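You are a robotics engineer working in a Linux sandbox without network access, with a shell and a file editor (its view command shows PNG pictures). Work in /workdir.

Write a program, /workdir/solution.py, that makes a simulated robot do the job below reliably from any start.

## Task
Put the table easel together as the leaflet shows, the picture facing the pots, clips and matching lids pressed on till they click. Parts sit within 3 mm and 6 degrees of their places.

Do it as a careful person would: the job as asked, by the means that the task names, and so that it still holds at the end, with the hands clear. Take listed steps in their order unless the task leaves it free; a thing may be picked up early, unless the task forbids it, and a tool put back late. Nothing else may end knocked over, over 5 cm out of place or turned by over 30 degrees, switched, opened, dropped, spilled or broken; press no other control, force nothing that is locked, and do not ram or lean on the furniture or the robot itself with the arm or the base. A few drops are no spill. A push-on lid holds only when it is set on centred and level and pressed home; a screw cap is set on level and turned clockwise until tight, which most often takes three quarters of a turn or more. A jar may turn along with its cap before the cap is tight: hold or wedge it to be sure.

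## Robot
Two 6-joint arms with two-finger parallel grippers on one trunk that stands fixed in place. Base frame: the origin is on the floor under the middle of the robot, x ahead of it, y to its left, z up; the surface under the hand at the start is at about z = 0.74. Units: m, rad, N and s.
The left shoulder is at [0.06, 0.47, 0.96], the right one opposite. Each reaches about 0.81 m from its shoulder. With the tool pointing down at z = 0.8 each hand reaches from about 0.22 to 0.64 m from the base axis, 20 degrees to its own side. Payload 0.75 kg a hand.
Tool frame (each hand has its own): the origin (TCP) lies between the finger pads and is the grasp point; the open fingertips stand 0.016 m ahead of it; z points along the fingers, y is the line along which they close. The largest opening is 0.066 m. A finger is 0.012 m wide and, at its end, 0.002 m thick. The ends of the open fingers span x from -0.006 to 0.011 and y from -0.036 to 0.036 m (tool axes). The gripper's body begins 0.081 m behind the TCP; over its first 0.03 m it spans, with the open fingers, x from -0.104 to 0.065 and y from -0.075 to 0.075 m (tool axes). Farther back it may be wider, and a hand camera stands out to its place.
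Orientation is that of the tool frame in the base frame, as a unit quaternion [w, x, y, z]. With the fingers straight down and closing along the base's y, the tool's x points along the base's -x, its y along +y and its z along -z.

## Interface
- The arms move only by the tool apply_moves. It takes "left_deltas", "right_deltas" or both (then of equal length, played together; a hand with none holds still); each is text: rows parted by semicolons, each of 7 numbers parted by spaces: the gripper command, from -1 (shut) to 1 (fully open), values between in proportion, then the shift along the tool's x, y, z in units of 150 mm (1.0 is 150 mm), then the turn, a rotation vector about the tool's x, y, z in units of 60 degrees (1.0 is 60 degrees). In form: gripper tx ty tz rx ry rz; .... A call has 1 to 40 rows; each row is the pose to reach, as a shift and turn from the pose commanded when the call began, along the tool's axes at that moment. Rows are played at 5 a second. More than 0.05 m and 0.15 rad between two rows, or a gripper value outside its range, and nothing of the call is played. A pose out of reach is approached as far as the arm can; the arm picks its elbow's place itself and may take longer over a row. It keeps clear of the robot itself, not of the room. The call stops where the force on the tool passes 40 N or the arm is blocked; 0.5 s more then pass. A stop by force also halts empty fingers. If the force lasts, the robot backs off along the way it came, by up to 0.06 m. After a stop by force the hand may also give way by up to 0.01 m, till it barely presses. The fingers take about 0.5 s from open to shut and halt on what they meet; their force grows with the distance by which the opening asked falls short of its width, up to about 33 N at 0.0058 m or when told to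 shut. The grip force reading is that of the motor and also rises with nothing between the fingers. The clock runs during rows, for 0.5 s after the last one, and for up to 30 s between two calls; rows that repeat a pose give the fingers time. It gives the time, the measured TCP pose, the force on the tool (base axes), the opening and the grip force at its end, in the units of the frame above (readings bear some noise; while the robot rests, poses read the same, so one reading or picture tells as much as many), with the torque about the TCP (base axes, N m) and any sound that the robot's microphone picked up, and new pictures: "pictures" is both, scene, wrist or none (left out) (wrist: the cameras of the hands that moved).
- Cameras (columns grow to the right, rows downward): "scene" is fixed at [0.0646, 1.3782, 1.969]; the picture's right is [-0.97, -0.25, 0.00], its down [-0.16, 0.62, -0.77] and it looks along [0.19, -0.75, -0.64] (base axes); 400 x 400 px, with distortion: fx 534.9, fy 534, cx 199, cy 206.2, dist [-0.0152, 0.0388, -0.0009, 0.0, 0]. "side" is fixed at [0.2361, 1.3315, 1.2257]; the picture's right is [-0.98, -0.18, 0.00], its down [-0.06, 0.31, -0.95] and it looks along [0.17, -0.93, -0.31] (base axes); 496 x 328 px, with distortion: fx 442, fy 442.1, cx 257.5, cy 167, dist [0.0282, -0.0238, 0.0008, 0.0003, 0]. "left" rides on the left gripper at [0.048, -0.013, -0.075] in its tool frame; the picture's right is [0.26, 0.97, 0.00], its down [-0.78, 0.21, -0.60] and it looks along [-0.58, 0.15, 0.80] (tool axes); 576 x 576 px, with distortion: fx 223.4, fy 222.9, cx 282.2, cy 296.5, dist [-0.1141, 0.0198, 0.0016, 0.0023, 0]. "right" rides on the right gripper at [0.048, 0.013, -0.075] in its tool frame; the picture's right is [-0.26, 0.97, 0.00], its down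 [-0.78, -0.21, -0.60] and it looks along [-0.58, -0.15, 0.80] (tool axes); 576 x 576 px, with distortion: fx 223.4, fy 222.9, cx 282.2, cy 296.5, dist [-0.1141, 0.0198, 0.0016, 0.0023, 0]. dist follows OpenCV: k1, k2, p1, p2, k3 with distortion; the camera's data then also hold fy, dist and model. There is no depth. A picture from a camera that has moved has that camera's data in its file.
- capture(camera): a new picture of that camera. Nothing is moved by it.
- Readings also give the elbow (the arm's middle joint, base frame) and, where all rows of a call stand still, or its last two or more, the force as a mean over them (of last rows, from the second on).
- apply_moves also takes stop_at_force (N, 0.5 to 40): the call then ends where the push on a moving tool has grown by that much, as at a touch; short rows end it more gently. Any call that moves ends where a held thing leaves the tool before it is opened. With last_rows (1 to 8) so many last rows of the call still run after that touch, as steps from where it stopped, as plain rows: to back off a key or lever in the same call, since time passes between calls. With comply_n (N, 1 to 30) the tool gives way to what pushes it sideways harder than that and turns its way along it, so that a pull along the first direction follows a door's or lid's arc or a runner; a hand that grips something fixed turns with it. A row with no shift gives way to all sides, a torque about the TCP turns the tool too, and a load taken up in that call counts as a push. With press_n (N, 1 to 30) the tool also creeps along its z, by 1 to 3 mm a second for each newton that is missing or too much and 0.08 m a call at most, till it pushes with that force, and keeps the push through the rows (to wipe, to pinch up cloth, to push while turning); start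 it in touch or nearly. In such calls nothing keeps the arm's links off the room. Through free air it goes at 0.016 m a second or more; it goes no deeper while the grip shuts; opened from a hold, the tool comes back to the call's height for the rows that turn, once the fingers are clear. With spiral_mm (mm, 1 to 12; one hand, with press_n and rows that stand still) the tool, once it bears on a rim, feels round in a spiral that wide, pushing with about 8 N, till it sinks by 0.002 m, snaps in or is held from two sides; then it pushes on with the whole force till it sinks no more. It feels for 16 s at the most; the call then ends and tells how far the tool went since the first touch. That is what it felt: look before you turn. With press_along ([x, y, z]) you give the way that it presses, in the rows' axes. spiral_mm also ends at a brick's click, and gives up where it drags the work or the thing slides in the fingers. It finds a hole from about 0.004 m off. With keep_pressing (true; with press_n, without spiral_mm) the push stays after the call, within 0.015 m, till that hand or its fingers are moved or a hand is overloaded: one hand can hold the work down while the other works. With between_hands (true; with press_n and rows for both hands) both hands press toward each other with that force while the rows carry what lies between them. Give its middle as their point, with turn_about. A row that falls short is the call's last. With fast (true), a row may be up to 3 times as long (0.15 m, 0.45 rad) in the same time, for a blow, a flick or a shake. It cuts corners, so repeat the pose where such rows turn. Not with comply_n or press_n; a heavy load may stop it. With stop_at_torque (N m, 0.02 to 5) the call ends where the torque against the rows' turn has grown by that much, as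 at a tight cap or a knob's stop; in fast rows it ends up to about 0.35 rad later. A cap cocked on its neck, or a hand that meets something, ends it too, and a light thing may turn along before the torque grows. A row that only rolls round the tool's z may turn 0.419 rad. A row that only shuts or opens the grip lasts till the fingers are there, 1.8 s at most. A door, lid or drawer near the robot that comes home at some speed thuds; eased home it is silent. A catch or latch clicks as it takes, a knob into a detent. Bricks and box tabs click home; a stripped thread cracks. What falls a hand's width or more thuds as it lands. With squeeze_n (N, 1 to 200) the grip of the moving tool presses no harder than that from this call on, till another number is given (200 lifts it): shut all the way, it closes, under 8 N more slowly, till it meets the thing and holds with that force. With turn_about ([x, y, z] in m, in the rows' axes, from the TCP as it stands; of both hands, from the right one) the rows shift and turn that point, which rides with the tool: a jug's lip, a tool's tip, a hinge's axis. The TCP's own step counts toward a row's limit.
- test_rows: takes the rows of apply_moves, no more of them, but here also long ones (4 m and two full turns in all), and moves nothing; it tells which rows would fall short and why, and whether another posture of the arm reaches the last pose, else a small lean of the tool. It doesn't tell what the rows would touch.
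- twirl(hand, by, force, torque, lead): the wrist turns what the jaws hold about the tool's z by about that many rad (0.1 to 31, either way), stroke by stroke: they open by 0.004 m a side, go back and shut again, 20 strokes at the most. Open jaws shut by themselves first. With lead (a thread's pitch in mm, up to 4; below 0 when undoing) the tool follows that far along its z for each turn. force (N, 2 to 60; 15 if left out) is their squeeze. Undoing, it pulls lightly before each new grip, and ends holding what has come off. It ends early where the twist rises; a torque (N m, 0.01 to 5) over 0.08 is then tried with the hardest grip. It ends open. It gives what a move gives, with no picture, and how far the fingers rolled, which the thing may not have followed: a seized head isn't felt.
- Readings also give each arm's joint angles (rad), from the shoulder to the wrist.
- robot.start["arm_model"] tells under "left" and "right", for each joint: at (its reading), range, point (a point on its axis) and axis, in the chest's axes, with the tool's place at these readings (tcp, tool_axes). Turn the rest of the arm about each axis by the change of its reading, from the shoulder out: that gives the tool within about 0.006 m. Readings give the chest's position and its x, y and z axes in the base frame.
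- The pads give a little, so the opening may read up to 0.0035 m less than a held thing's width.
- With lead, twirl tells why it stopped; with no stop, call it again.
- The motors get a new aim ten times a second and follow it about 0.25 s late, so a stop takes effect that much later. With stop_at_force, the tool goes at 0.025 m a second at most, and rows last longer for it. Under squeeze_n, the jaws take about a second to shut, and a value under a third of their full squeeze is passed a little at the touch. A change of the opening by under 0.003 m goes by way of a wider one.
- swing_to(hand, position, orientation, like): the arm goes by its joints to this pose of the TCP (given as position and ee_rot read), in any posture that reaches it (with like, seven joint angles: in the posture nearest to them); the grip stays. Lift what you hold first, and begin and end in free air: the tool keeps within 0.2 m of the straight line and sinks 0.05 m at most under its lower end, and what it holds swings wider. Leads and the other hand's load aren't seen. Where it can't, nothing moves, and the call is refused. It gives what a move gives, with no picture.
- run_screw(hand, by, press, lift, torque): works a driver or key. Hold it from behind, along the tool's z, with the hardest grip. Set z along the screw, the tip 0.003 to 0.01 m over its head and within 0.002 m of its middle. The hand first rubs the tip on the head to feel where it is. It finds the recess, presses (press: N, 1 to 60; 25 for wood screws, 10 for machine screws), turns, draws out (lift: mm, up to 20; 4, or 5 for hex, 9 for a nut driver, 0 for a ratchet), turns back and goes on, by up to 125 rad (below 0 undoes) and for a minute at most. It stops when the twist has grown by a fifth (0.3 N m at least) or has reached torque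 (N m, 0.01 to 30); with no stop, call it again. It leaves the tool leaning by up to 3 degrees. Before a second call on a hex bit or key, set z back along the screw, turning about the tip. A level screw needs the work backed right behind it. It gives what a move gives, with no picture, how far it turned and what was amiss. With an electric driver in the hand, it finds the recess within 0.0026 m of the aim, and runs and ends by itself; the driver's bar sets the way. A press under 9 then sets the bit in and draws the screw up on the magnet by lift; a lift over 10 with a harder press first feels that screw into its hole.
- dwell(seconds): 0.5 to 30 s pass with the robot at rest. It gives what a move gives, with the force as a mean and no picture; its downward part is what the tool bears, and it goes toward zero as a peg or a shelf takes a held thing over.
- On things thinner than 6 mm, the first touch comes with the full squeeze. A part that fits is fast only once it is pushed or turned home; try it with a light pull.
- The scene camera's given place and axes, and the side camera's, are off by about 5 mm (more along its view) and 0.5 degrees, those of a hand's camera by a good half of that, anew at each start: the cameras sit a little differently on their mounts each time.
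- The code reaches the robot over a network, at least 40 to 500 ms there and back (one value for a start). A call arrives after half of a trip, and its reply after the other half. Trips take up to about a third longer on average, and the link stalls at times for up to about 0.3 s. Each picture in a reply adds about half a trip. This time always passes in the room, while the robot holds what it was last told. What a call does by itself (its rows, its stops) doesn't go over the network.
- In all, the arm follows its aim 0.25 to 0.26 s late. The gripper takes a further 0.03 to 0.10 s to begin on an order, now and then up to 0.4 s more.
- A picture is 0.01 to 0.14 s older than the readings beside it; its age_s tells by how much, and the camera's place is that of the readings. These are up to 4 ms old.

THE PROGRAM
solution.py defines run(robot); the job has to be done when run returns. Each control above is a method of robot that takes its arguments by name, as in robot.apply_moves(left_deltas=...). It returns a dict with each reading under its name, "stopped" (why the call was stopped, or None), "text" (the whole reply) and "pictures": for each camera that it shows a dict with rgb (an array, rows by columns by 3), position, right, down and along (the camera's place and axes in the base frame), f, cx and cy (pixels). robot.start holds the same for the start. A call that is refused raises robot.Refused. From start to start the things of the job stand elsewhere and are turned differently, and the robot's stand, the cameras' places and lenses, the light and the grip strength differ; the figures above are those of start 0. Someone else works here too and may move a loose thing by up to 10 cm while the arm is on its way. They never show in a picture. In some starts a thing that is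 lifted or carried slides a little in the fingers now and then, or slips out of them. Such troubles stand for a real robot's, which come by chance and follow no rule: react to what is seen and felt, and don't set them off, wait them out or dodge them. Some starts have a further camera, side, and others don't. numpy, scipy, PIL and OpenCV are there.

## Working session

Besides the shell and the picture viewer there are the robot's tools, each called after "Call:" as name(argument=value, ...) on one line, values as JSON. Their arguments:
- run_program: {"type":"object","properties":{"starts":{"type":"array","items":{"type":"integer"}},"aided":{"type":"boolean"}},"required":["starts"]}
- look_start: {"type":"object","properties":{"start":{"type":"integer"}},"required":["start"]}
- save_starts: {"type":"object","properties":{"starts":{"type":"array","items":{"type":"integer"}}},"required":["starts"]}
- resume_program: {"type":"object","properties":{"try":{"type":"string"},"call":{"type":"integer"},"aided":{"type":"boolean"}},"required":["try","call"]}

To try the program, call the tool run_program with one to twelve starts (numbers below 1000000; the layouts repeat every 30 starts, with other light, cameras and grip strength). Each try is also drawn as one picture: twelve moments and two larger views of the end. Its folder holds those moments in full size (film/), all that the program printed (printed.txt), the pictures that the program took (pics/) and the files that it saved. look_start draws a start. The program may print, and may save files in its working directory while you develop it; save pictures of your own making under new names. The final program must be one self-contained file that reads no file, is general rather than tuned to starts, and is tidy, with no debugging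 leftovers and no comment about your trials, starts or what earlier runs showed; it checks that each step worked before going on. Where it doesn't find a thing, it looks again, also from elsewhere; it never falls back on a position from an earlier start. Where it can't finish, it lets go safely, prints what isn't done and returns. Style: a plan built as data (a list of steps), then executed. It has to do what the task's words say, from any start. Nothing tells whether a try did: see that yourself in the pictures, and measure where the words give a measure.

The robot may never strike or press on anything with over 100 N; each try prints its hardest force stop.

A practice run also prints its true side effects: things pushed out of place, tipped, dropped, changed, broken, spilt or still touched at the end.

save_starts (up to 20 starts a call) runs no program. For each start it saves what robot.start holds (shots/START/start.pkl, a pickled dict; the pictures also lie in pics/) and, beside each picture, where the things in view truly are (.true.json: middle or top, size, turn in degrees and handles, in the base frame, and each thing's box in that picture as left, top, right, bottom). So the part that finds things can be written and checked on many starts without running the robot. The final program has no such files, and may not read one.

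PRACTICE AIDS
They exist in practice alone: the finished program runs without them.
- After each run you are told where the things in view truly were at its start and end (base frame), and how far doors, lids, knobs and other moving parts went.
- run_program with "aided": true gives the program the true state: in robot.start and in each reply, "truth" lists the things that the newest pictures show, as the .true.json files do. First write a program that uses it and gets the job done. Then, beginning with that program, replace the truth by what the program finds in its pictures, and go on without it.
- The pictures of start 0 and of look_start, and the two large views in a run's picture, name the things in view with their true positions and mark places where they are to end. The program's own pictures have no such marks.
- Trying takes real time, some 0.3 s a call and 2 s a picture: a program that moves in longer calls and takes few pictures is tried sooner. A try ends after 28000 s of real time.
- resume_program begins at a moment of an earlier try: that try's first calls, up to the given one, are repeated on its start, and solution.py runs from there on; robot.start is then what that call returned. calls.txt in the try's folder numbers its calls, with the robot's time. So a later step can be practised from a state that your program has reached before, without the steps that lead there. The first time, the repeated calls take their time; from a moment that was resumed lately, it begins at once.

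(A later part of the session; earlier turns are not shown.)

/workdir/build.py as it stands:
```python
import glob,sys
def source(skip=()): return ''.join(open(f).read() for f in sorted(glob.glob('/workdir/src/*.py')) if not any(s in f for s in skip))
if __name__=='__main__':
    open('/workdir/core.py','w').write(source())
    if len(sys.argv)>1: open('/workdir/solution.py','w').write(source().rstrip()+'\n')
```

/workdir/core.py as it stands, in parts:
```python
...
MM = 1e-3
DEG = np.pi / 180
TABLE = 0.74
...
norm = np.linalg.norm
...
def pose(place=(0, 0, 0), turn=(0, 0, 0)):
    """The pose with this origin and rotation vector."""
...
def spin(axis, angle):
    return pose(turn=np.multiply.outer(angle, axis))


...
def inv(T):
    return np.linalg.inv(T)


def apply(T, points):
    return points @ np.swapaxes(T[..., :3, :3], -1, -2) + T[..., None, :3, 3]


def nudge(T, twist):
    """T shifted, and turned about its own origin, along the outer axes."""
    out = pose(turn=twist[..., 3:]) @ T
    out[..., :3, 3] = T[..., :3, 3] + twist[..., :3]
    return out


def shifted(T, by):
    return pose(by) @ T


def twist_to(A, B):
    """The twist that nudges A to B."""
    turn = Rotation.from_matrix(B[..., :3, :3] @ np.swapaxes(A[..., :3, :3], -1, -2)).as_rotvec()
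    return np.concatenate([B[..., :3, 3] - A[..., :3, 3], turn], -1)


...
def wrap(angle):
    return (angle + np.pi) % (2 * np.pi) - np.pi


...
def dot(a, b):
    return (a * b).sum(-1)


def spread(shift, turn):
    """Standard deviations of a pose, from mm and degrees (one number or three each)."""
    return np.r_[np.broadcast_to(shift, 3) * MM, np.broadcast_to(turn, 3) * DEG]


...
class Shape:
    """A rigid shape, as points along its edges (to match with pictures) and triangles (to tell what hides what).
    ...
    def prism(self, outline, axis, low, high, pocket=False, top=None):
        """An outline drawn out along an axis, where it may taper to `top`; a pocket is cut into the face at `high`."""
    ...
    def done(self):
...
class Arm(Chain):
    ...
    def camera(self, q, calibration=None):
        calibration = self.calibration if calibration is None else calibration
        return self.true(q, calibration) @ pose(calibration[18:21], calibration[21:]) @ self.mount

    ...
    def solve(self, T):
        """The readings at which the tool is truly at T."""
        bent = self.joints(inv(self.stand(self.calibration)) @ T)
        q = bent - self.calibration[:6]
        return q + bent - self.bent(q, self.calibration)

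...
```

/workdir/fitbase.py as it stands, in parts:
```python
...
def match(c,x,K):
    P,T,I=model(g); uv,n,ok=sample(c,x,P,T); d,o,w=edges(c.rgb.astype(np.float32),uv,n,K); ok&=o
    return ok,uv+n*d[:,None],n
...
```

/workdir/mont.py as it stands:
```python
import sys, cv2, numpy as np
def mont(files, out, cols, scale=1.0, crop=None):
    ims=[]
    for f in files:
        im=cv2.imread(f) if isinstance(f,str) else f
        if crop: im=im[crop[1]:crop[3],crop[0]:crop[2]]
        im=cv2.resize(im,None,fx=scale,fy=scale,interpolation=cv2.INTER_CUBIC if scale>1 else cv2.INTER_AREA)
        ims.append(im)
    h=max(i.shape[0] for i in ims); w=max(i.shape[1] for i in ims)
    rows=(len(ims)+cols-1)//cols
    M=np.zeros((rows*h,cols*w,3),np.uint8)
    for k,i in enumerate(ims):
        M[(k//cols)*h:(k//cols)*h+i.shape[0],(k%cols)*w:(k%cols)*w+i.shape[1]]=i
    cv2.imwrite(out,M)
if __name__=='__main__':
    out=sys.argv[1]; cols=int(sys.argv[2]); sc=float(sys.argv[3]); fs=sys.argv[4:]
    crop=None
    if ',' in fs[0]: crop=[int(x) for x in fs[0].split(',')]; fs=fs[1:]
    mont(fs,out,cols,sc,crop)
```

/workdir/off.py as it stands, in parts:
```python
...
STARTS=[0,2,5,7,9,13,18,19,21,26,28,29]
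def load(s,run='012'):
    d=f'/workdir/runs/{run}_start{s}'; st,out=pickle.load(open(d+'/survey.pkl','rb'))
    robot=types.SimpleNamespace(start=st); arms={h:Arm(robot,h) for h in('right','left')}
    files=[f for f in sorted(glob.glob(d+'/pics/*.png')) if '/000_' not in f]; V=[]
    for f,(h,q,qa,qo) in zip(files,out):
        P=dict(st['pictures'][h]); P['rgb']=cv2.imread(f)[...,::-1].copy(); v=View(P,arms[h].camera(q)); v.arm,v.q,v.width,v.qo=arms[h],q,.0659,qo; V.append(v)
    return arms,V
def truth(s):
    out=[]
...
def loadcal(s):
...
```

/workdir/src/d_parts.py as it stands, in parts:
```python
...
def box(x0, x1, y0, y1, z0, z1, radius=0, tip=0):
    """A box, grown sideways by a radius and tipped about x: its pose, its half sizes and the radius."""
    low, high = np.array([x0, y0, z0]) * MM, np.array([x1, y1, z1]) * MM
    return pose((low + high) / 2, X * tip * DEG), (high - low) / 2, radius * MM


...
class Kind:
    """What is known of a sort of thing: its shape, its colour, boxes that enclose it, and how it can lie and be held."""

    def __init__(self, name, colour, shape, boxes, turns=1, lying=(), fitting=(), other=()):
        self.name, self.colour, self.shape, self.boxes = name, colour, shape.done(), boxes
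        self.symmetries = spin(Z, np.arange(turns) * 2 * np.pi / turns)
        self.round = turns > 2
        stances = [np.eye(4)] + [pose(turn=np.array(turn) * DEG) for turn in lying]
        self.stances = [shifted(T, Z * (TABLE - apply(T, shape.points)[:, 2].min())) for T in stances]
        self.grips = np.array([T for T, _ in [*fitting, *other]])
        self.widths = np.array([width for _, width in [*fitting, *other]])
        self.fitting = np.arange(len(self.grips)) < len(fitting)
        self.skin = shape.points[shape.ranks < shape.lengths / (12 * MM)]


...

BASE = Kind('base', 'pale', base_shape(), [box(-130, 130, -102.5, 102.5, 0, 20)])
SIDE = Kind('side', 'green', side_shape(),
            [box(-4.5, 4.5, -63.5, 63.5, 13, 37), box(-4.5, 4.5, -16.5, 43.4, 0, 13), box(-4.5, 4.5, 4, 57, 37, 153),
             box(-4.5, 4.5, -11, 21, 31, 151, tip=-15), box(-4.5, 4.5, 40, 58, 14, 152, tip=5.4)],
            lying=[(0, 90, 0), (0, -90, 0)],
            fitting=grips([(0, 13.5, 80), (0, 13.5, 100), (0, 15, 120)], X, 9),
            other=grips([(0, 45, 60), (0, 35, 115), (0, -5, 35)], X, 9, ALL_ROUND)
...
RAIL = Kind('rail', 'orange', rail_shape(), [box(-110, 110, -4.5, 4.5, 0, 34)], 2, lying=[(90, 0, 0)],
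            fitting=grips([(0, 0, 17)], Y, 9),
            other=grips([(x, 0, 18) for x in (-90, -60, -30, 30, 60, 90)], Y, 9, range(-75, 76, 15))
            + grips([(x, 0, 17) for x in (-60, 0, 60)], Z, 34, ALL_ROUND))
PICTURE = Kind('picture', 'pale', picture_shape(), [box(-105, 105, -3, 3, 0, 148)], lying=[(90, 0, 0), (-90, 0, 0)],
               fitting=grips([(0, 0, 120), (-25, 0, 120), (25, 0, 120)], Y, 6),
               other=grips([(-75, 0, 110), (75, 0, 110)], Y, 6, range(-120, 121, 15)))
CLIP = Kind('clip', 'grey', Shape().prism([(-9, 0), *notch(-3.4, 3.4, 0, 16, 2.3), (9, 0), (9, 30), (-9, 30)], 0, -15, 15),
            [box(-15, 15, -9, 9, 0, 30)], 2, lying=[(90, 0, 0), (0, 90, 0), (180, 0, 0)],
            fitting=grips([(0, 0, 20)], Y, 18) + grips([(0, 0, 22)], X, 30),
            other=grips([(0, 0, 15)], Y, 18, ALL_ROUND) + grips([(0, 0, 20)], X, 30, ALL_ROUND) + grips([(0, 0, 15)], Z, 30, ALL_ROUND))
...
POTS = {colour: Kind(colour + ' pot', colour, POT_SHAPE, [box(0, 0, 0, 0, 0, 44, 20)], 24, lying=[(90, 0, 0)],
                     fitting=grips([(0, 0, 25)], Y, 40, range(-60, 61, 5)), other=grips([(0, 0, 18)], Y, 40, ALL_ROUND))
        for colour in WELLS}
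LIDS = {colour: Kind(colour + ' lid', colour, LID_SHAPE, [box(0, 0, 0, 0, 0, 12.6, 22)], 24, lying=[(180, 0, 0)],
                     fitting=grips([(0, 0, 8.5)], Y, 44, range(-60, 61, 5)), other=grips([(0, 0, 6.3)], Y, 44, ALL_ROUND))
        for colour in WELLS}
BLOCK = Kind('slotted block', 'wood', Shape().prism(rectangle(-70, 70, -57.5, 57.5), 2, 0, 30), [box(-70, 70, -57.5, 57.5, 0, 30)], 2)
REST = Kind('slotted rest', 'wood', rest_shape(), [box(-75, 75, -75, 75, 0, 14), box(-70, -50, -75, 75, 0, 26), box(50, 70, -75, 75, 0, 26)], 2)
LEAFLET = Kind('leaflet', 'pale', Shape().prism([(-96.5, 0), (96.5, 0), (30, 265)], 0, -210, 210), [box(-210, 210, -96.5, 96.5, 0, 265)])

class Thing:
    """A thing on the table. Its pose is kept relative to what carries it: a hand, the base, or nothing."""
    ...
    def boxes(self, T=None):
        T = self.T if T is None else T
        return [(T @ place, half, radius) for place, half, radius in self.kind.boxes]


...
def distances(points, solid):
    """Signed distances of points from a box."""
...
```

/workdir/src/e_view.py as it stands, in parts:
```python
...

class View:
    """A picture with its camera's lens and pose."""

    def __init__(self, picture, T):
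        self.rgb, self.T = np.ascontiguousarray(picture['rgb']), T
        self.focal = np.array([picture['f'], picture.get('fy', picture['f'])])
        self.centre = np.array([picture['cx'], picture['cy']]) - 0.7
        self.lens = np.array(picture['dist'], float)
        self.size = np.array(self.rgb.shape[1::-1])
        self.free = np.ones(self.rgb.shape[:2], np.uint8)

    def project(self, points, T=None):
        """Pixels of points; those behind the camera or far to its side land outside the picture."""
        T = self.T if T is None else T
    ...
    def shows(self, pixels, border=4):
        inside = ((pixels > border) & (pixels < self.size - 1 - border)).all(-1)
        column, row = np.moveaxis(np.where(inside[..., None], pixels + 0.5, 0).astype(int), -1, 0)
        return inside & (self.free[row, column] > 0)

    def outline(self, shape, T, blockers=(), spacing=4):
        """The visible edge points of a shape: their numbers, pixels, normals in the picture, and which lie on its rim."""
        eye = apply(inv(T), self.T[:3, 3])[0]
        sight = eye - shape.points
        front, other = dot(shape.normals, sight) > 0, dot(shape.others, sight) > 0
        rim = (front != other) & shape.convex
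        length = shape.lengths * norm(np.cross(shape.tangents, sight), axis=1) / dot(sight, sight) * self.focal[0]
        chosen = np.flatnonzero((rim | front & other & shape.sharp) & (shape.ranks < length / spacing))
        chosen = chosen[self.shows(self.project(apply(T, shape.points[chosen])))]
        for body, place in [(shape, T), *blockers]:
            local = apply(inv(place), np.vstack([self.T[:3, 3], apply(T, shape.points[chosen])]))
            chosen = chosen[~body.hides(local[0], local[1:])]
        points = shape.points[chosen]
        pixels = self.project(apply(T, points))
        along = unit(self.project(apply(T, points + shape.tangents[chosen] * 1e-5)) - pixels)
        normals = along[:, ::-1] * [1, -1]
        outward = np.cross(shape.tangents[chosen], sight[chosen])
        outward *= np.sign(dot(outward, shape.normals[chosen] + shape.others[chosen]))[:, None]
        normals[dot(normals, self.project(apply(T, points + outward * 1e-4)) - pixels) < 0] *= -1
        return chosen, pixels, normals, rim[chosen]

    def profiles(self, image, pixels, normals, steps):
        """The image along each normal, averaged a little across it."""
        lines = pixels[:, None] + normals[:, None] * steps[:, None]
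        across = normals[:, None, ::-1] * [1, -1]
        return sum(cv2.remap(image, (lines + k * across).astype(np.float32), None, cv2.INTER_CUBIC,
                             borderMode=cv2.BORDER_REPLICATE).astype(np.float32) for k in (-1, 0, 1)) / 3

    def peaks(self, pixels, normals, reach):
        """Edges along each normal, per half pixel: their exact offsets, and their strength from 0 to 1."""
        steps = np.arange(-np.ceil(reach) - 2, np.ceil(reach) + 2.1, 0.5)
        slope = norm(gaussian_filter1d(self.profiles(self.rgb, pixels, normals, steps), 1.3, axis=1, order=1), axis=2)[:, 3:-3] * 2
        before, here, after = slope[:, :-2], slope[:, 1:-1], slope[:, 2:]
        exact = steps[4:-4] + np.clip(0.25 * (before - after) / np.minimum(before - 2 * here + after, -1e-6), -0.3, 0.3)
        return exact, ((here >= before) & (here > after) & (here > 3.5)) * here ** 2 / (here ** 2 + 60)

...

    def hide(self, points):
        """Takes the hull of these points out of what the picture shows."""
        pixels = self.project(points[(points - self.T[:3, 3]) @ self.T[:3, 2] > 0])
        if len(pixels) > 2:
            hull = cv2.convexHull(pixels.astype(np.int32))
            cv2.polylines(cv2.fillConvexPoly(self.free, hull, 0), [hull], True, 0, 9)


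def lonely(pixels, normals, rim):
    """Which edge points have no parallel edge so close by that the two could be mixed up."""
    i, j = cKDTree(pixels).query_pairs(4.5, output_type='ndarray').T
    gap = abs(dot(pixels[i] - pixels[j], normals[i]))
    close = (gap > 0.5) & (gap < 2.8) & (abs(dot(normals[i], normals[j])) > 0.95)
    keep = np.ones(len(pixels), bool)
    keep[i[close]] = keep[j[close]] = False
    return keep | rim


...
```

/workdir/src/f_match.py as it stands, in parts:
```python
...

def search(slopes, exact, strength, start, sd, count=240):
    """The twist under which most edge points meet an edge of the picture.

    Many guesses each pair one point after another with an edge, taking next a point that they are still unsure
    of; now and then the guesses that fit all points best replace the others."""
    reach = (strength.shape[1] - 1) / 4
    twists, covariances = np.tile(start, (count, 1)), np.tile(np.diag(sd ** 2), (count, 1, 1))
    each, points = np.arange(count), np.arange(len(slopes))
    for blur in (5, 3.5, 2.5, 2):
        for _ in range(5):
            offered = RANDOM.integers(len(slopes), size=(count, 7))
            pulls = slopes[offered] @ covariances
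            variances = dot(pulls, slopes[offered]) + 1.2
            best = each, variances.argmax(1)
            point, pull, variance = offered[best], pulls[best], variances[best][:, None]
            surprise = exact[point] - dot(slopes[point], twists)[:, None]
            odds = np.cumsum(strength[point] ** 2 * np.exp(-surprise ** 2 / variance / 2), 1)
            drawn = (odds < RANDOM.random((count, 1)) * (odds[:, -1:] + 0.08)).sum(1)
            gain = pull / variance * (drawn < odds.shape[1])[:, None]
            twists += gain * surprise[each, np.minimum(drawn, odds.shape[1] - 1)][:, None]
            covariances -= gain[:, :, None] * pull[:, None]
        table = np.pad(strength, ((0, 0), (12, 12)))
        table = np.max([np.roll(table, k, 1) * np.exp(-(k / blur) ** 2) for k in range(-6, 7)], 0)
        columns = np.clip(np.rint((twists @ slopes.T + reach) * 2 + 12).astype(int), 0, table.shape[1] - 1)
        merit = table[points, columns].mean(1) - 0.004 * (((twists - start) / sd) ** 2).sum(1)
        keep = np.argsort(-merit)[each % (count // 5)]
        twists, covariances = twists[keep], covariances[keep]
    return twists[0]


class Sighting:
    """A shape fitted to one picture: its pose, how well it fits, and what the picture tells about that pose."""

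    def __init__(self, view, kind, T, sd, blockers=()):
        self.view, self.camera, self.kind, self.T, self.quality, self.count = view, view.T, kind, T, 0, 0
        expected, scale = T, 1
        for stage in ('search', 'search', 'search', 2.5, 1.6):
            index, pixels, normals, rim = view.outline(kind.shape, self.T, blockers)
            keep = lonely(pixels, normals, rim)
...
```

View /workdir/v/a.png

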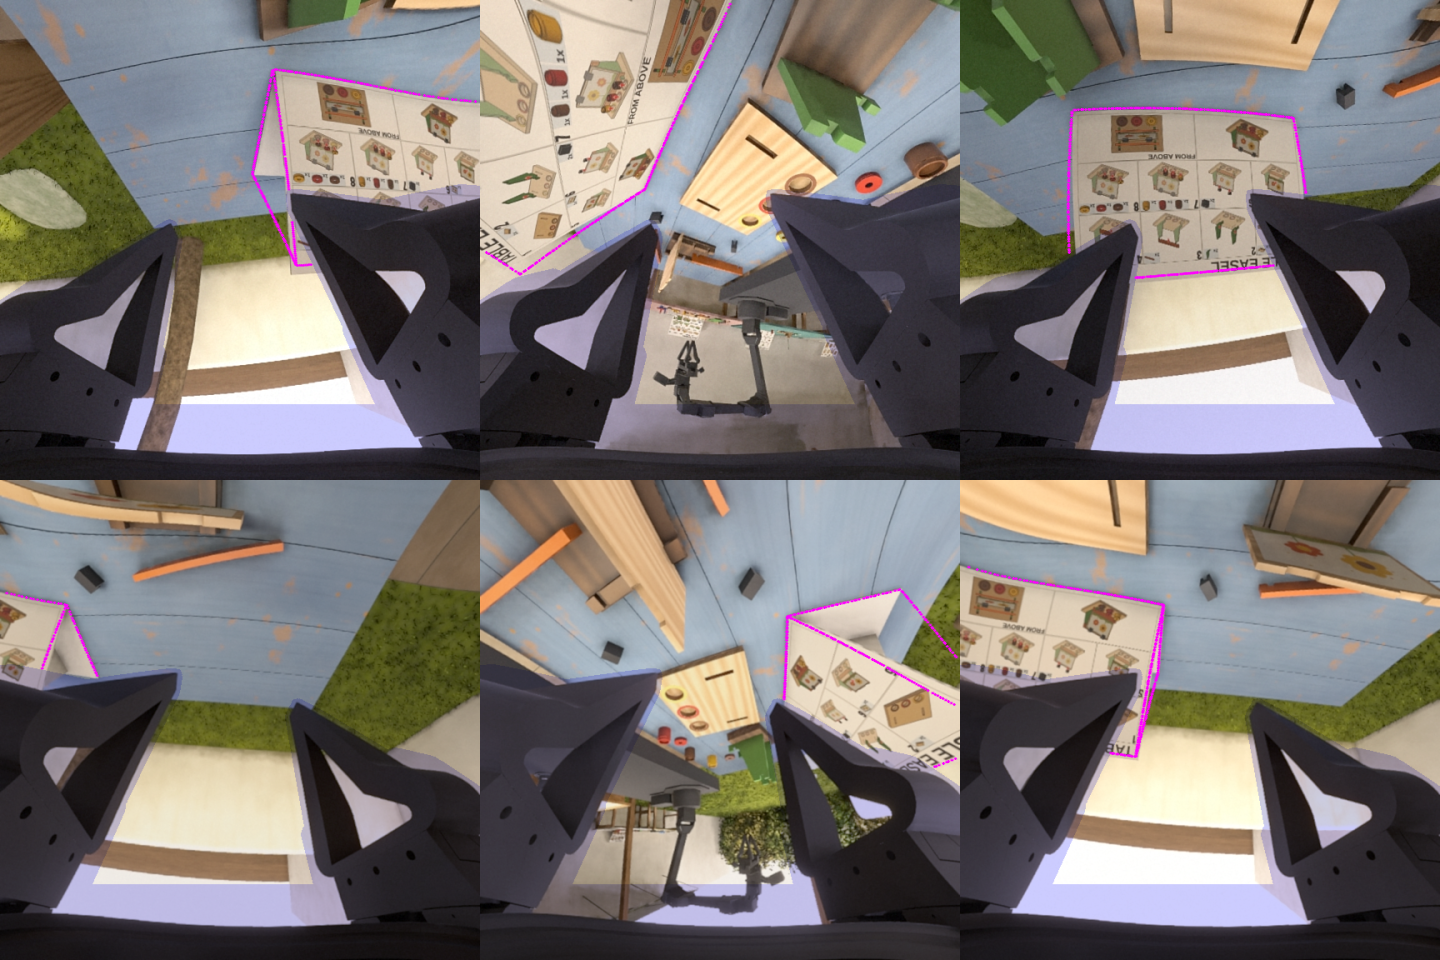

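```bash
cd /workdir && python3 - <<'E'
p='src/e_view.py'; s=open(p).read()
s=s.replace('''class View:
    """A picture with its camera's lens and pose."""

    def __init__(self, picture, T):
        self.rgb, self.T = np.ascontiguousarray(picture['rgb']), T
''','''TABLE_BLUE = np.array([130, 152, 178])
COLOURS = {  # hue (degrees), saturation and brightness, each from and to, in a light that makes the table TABLE_BLUE
    'blue': ((195, 255), (0.1, 0.5), (-0.8, 1)),
    'green': ((97, 135), (0.3, 3), (-3, 0.3)),
    'yellow': ((70, 100), (0.3, 5), (-1.2, 1)),
    'orange': ((25, 66), (0.5, 4), (-1.3, 1)),
    'red': ((-15, 20), (0.3, 4), (-1.5, 1)),
    'brown': ((15, 60), (0.1, 0.8), (-1.6, 0)),
    'grey': ((170, 290), (0, 0.3), (-3, -0.45)),
    'pale': ((20, 110), (0, 0.7), (-0.6, 1)),
    'bright': ((25, 100), (0, 0.7), (0, 1))}


class View:
    """A picture with its camera's lens and pose."""

    def __init__(self, picture, T, blue=TABLE_BLUE):
        self.rgb, self.T, self.blue = np.ascontiguousarray(picture['rgb']), T, blue
''')
a=s.index('    def outline'); 
s=s[:a]+'''    def colours(self, points):
        """The colours at those points that the picture shows, and which these are."""
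        pixels = self.project(points)
        shown = self.shows(pixels)
        column, row = (pixels[shown] + 0.5).astype(int).T
        return self.rgb[row, column].astype(np.float32), shown

    def likeness(self, colour, rgb):
        """How much colours of this picture are like a named one, from 0 to 1."""
        levels = np.log((np.maximum(rgb, 0) + 4) * (TABLE_BLUE / (self.blue + 4)).astype(np.float32))
        brightest = levels.max(-1, keepdims=True)
        red, green, blue = np.moveaxis(np.where(rgb > 250, brightest, levels), -1, 0)
        hues, saturations, brightnesses = COLOURS[colour]
        saturation, hue = np.hypot(red - green, green - blue), np.arctan2(green - blue, red - green)
        beyond = lambda value, low, high: value - np.clip(value, low, high)
        off_hue = np.maximum(abs(wrap(hue - np.mean(hues) * DEG)) - np.ptp(hues) / 2 * DEG, 0) * saturation / (0.03 + 0.06 * saturation)
        return np.exp(-off_hue ** 2 - (beyond(saturation, *saturations) / 0.07) ** 2
                      - (beyond(brightest[..., 0] - np.log(TABLE_BLUE[2]), *brightnesses) / 0.12) ** 2)

'''+s[a:]
a=s.index('    def profiles'); b=s.index('    def hide')
s=s[:a]+'''    def peaks(self, colour, pixels, normals, rim, reach):
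        """Edges along each normal, per half pixel: their exact offsets, and from 0 to 1 how well they suit a thing of this colour."""
        steps = np.arange(-np.ceil(reach) - 2, np.ceil(reach) + 2.1, 0.5)
        lines, across = pixels[:, None] + normals[:, None] * steps[:, None], normals[:, None, ::-1] * [1, -1]
        profiles = sum(cv2.remap(self.rgb, (lines + k * across).astype(np.float32), None, cv2.INTER_CUBIC,
                                 borderMode=cv2.BORDER_REPLICATE).astype(np.float32) for k in (-1, 0, 1)) / 3
        slope = norm(gaussian_filter1d(profiles, 1.3, axis=1, order=1), axis=2)[:, 3:-3] * 2
        before, here, after = slope[:, :-2], slope[:, 1:-1], slope[:, 2:]
        exact = steps[4:-4] + np.clip(0.25 * (before - after) / np.minimum(before - 2 * here + after, -1e-6), -0.3, 0.3)
        strength = ((here >= before) & (here > after) & (here > 3)) * here ** 2 / (here ** 2 + 45)
        if colour not in (None, 'pale', 'bright'):
            likeness = self.likeness(colour, profiles)
            inside, outside = np.maximum(likeness[:, :-8], likeness[:, 2:-6]), likeness[:, 8:]
            strength *= 0.25 + 0.75 * np.where(rim[:, None], inside * (1 - 0.4 * outside), np.maximum(inside, outside))
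        return exact, strength

'''+s[b:]
a=s.index('def lonely')
s=s[:a]
open(p,'w').write(s)

p='src/f_match.py'; s=open(p).read()
a=s.index('def search'); b=s.index('class Sighting')
s=s[:a]+'''def edge_points(view, kind, T, blockers):
    """A thing's edge points in a picture, without those that could be mixed up with a parallel edge close by: their
    pixels and normals, which lie on its rim, and how far each moves along its normal as the thing is nudged."""
    index, pixels, normals, rim = view.outline(kind.shape, T, blockers)
    i, j = cKDTree(pixels).query_pairs(4.5, output_type='ndarray').T
    gap = abs(dot(pixels[i] - pixels[j], normals[i]))
    close = (gap > 0.5) & (gap < 2.8) & (abs(dot(normals[i], normals[j])) > 0.95)
    keep = rim | ~np.isin(np.arange(len(index)), np.r_[i[close], j[close]])
    points, pixels, normals = apply(T, kind.shape.points[index[keep]]), pixels[keep], normals[keep]
    slope = np.stack([dot(view.project(points + axis * 1e-6) - pixels, normals) * 1e6 for axis in np.eye(3)], 1)
    return pixels, normals, rim[keep], np.hstack([slope, np.cross(points - T[:3, 3], slope)])


'''+s[a:b].replace('def search(slopes, exact, strength, start, sd, count=240)','def search(slopes, exact, strength, sd, count=240)').replace('np.tile(start, (count, 1))','np.zeros((count, 6))').replace('(((twists - start) / sd) ** 2)','((twists / sd) ** 2)')+'''def match(views, kind, T, sd, blockers=()):
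    """The pose, within a few standard deviations of T, at which a thing's edges meet those of the pictures."""
    for scale in (1, 0.4, 0.16):
        seen = [(view, edge_points(view, kind, T, blockers)) for view in views]
        slopes = np.vstack([points[3] for _, points in seen])
        if len(slopes) < 10:
            break
        reach = min(2.2 * np.percentile(norm(slopes * sd * scale, axis=1), 80), 40) + 2
        if scale == 1 or reach > 5:
            exact, strength = np.hstack([view.peaks(kind.colour, *points[:3], reach) for view, points in seen if len(points[0])])
            T = nudge(T, search(slopes, exact, strength, sd * scale))
    return T


class Sighting:
    """A thing fitted to one picture from a pose that is nearly right: how well it fits, and what that tells about its pose."""

    def __init__(self, view, kind, T, sd, blockers=()):
        self.view, self.camera, self.T, self.quality, self.count = view, view.T, T, 0, 0
        for reach in (2.5, 1.6):
            pixels, normals, rim, slopes = edge_points(view, kind, self.T, blockers)
            if len(pixels) < 10:
                return
            exact, strength = view.peaks(kind.colour, pixels, normals, rim, reach)
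            nearest = np.arange(len(pixels)), (strength * np.exp(-(exact / reach) ** 2)).argmax(1)
            offsets, strength, twist = exact[nearest], strength[nearest], np.zeros(6)
            for _ in range(4):
                weights = strength / (1 + ((offsets - slopes @ twist) * 3 / reach) ** 2)
                information, pull = slopes.T * weights @ slopes, slopes.T * weights @ offsets
                twist = np.linalg.solve(information + np.diag(sd ** -2), pull + twist_to(self.T, T) / sd ** 2)
            self.T = nudge(self.T, twist)
        self.count = len(pixels)
        self.quality = np.mean(np.minimum(strength * 2, 1) * np.exp(-((offsets - slopes @ twist) / 1.1) ** 2))
        self.covariance = np.linalg.inv(information + np.diag(spread(100, 100) ** -2))
        self.best = self.covariance @ (pull - information @ twist)
        self.weigh(spread(0.05, 0.02))

    def weigh(self, slack):
        """Prepares `misfit` for a camera whose pose is unsure by so much."""
        lever = np.eye(6)
        lever[:3, 3:] = np.cross(self.T[:3, 3] - self.camera[:3, 3], np.eye(3))
        self.root = np.linalg.inv(np.linalg.cholesky(self.covariance + lever * slack ** 2 @ lever.T))
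        return self

    def misfit(self, camera, T):
        """How far the picture disagrees with the camera and the thing being at these poses, in standard deviations."""
        return self.root @ (twist_to(self.T, self.camera @ inv(camera) @ T) - self.best)


def adjust(spreads, misfits):
    """The corrections, each about as large as its spread, under which the misfits are least."""
    sd = np.array(spreads)
    fit = least_squares(lambda x: np.concatenate([x, *misfits(x.reshape(sd.shape) * sd)]), np.zeros(sd.size),
                        loss='soft_l1', f_scale=2, ftol=1e-3, max_nfev=15, x_scale=10)
    return fit.x.reshape(sd.shape) * sd


def locate(views, kind, T, sd, blockers=()):
    """The pose near T that fits several pictures best, its quality from 0 to 1, and how many edge points tell so."""
    found = match(views, kind, T, sd, blockers)
    slack = spread(1, 0.2)
    sightings = [Sighting(view, kind, found, np.minimum(sd, spread(1.5, 1)), blockers) for view in views]
    sightings = [sighting.weigh(slack) for sighting in sightings if sighting.count]
    if not sightings:
        return T, 0, 0
    counts = np.array([sighting.count for sighting in sightings])
    quality = np.average([sighting.quality for sighting in sightings], weights=np.sqrt(counts))
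    twist, = adjust([sd], lambda x: [sighting.misfit(sighting.camera, nudge(T, x[0])) for sighting in sightings])
    return nudge(T, twist), quality, counts.sum()


'''
open(p,'w').write(s)

p='src/d_parts.py'; s=open(p).read()
s=s.replace("BASE = Kind('base', 'pale',","BASE = Kind('base', 'bright',").replace("'wood'","'brown'")
a=s.index("LEAFLET = "); b=s.index("\n",a)
s=s[:a]+"""LEAFLET = Kind('leaflet', 'pale', Shape().prism([(-96.5, 0), (-95.5, 0), (45, 265), (44, 265)], 0, -210, 210),
               [box(-210, 210, -29, -22, -18, 283, tip=-28), box(-210, 210, 0, 97, 0, 170)])"""+s[b:]
open(p,'w').write(s)
E
cat > src/f_seek.py <<'E'
# ---------------------------------------------------------------- finding things anywhere on the table

CELL = 5 * MM
GRID = np.stack(np.meshgrid(np.arange(0.1, 0.95, CELL), np.arange(-0.8, 0.8, CELL), [TABLE], indexing='ij'), -1)[:, :, 0]
LEVELS = np.array([6, 16, 28, 40, 70, 110, 160]) * MM


class Evidence:
    """Maps of the table, at several heights, of how well the pictures agree on a colour."""

    def __init__(self, views):
        self.views, self.maps = views, {}

    def of(self, colour, level):
        if (colour, level) not in self.maps:
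            points = GRID + Z * level
            total, weight = np.zeros(GRID.shape[:2]), np.full(GRID.shape[:2], 0.2)
            for view in self.views:
                rgb, shown = view.colours(points)
                rays = view.T[:3, 3] - points[shown]
                worth = abs(rays[:, 2]) / (0.2 + norm(rays, axis=1)) ** 2
                total[shown] += worth * view.likeness(colour, rgb)
                weight[shown] += worth
            self.maps[colour, level] = (total / weight).astype(np.float32)
        return self.maps[colour, level]

    def guesses(self, kind, known, count):
        """The poses at which a thing's colour fills its outline and stops there, best first."""
        reach = np.arange(-int(kind.shape.radius / CELL) - 5, int(kind.shape.radius / CELL) + 6) * CELL
        patch = np.stack(np.meshgrid(reach, reach, [TABLE], indexing='ij'), -1)[:, :, 0]
        found = []
        for number, stance in enumerate(kind.stances):
            height = apply(stance, kind.skin)[:, 2].max() - TABLE
            levels = {LEVELS[abs(LEVELS - share * height).argmin()] for share in (0.35, 0.75)}
            maps = {level: self.of(kind.colour, level).copy() for level in levels}
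            for level, solid in itertools.product(levels, [solid for thing in known for solid in thing.boxes()]):
                maps[level][distances(GRID + Z * level, solid) < 4 * MM] = 0
            turns = 1 if number else len(kind.symmetries)
            poses = spin(Z, np.arange(0, 360 / turns, 15 if turns > 2 else 10) * DEG) @ stance
            poses = shifted(poses, -apply(poses, kind.shape.middle)[:, 0] * [1, 1, 0])
            scores = np.zeros((len(poses), *GRID.shape[:2]), np.float32)
            for (score, T), level in itertools.product(zip(scores, poses), levels):
                gap = np.min([distances(patch + Z * min(level, height), solid) for solid in Thing(kind, T).boxes()[:kind.seen]], 0)
                inside, around = gap < 2.5 * MM, (gap > 10 * MM) & (gap < 24 * MM)
                score += cv2.filter2D(maps[level], -1, inside / inside.sum() - 0.8 * around / around.sum()) / len(levels)
            best = scores.max(0)
            for i, j in np.argwhere((best == cv2.dilate(best, np.ones((7, 7)))) & (best > 0.05)):
                found.append((best[i, j] - 0.03 * bool(number), shifted(poses[scores[:, i, j].argmax()], GRID[i, j] * [1, 1, 0])))
        return sorted(found, key=lambda guess: -guess[0])[:count]


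E
python3 - <<'E'
p='/workdir/src/d_parts.py'; s=open(p).read()
s=s.replace("turns=1, lying=(), fitting=(), other=()):","turns=1, lying=(), fitting=(), other=(), seen=None):").replace("self.name, self.colour, self.shape, self.boxes = name, colour, shape.done(), boxes","self.name, self.colour, self.shape, self.boxes, self.seen = name, colour, shape.done(), boxes, seen").replace("box(-210, 210, 0, 97, 0, 170)])","box(-210, 210, 0, 97, 0, 170)], seen=1)")
open(p,'w').write(s)
p='/workdir/off.py'; s=open(p).read()
s=s.replace("    return arms,V\ndef truth","    return arms,V\ndef truth")
s=s.rstrip()[:-len("return arms,V")]+'''for a in arms.values():
        c=np.vstack([v.colours(GRID[40:120:2,50:270:2])[0] for v in V if v.arm is a]); b=(c[:,2]-c[:,0])/(c.sum(1)+30); blue=np.median(c[b>np.median(b)],0)
        for v in V:
            if v.arm is a: v.blue=blue
    return arms,V
'''
open(p,'w').write(s)
E
python3 build.py
cat > t3.py <<'E'
from off import *
for s in STARTS:
    arms,V=loadcal(s); TT=truth(s); E=Evidence(V); t0=time.time(); known=[]; out=[]
    for k in [BASE,LEAFLET,SIDE,PICTURE,RAIL,BLOCK,REST,*POTS.values(),*LIDS.values(),CLIP]:
        G=E.guesses(k,known,8); mine=[t for t in TT if t.kind is k]
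        for t in mine:
            d=[norm((apply(T,k.shape.middle)-apply(t.T,k.shape.middle))[0,:2]) for _,T in G]
            hit=[i for i,x in enumerate(d) if x<.025]
            out.append(k.name[:3]+k.name[-1]+(':%d/%.2f/%d'%(hit[0],G[hit[0]][0],d[hit[0]]*1e3) if hit else ':MISS'))
        known+=mine
    print(s,round(time.time()-t0),*out)
E
python3 t3.py
```

```text
0 6 base:0/0.80/2 side:1/0.67/5 side:4/0.59/7 pice:6/0.58/15 rail:MISS rail:MISS slok:5/0.41/4 slot:0/0.70/4 yelt:0/0.65/3 redt:0/0.78/2 brot:0/0.70/1 yeld:0/0.76/3 redd:0/0.71/2 brod:0/0.82/0 clip:MISS clip:0/0.79/2
2 6 base:0/0.79/6 side:0/0.62/8 side:3/0.57/9 pice:MISS rail:0/0.61/3 rail:1/0.45/2 slok:MISS yelt:0/0.71/5 redt:0/0.80/2 brot:2/0.52/4 yeld:1/0.41/2 redd:0/0.84/4 brod:0/0.83/2 clip:0/0.85/1 clip:3/0.77/3
5 7 base:0/0.83/2 side:0/0.64/2 side:1/0.64/9 pice:7/0.54/14 rail:3/0.54/2 rail:0/0.71/2 slok:5/0.41/4 slot:0/0.63/11 yelt:0/0.76/3 redt:0/0.74/0 brot:6/0.53/3 yeld:0/0.86/3 redd:0/0.80/4 brod:0/0.82/4 clip:7/0.53/8 clip:0/0.79/1
7 7 base:0/0.77/6 side:0/0.64/7 side:1/0.59/7 pice:MISS rail:0/0.76/2 rail:MISS slok:MISS slot:0/0.65/5 yelt:0/0.79/3 redt:0/0.78/2 brot:4/0.50/3 yeld:0/0.70/3 redd:0/0.84/2 brod:0/0.79/0 clip:0/0.79/1 clip:1/0.78/1
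9 6 base:0/0.81/5 side:0/0.65/5 side:5/0.58/7 pice:MISS rail:0/0.71/2 rail:1/0.60/1 slok:6/0.39/7 slot:0/0.64/3 yelt:0/0.77/3 redt:0/0.82/0 brot:MISS yeld:0/0.89/2 redd:0/0.88/2 brod:0/0.74/0 clip:0/0.74/1 clip:1/0.73/2
13 7 base:0/0.80/4 side:0/0.64/3 side:1/0.59/2 pice:MISS rail:0/0.49/5 rail:1/0.44/4 slok:3/0.40/4 slot:0/0.66/3 yelt:0/0.73/2 redt:0/0.76/0 brot:1/0.62/1 yeld:4/0.48/3 redd:0/0.75/4 brod:0/0.71/1 clip:0/0.78/3 clip:1/0.76/5
18 7 base:0/0.80/7 side:2/0.61/4 side:0/0.66/7 pice:MISS rail:0/0.68/2 rail:1/0.60/3 slok:MISS slot:0/0.76/9 yelt:0/0.76/2 redt:0/0.80/3 brot:0/0.65/5 yeld:0/0.79/2 redd:0/0.86/2 brod:0/0.69/4 clip:7/0.68/1 clip:0/0.82/1
19 6 base:0/0.81/6 side:0/0.61/5 side:2/0.59/11 pice:MISS rail:0/0.77/2 rail:1/0.75/1 slok:MISS yelt:0/0.69/5 redt:0/0.73/1 brot:0/0.66/2 yeld:0/0.86/0 redd:0/0.88/0 brod:0/0.77/1 clip:3/0.69/1 clip:0/0.74/2
21 7 base:0/0.78/4 side:0/0.65/4 side:1/0.64/8 pice:MISS rail:0/0.52/12 rail:MISS slot:0/0.59/10 yelt:0/0.70/2 redt:0/0.74/1 brot:0/0.69/4 yeld:0/0.86/2 redd:0/0.89/2 brod:0/0.83/2 clip:0/0.77/2 clip:1/0.76/0
26 7 base:0/0.81/4 side:0/0.64/4 side:1/0.62/12 pice:MISS rail:0/0.65/1 rail:2/0.65/3 slok:4/0.42/5 slot:1/0.47/7 yelt:0/0.72/1 redt:0/0.79/2 brot:0/0.67/2 yeld:0/0.86/1 redd:0/0.85/2 brod:0/0.82/1 clip:0/0.79/2 clip:1/0.77/2
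28 7 base:0/0.82/4 leat:MISS side:0/0.66/1 side:1/0.61/3 pice:MISS rail:0/0.57/1 rail:4/0.42/9 slok:6/0.39/7 yelt:4/0.44/4 redt:0/0.69/1 brot:0/0.62/3 yeld:0/0.86/2 redd:0/0.86/1 brod:2/0.56/5 clip:0/0.82/2 clip:4/0.73/4
29 7 base:0/0.79/6 side:1/0.63/1 side:0/0.64/0 pice:MISS rail:0/0.39/3 rail:MISS slok:3/0.42/1 slot:0/0.71/3 yelt:0/0.56/6 redt:0/0.79/1 brot:1/0.64/3 yeld:0/0.50/2 redd:0/0.84/4 brod:0/0.73/2 clip:0/0.58/2 clip:2/0.56/1
```

```bash
cd /workdir && cat > t4.py <<'E'
from off import *
import sys
ims=[]
for s in (7,21):
    arms,V=loadcal(s); E=Evidence(V)
    for c,l in [('blue',0),('pale',.016),('pale',.07),('pale',.11),('orange',.016),('orange',.028),('brown',.016),('grey',.016)]:
        im=cv2.cvtColor((E.of(c,l)[::-1,::-1]*255).astype(np.uint8),8); im=cv2.resize(im,None,fx=1.2,fy=1.2); cv2.putText(im,'%s %g'%(c,l),(5,15),0,.5,(0,255,255)); ims.append(im)
mont(ims,'v/a.png',4)
E
python3 t4.py
```

```text
(no output)
```

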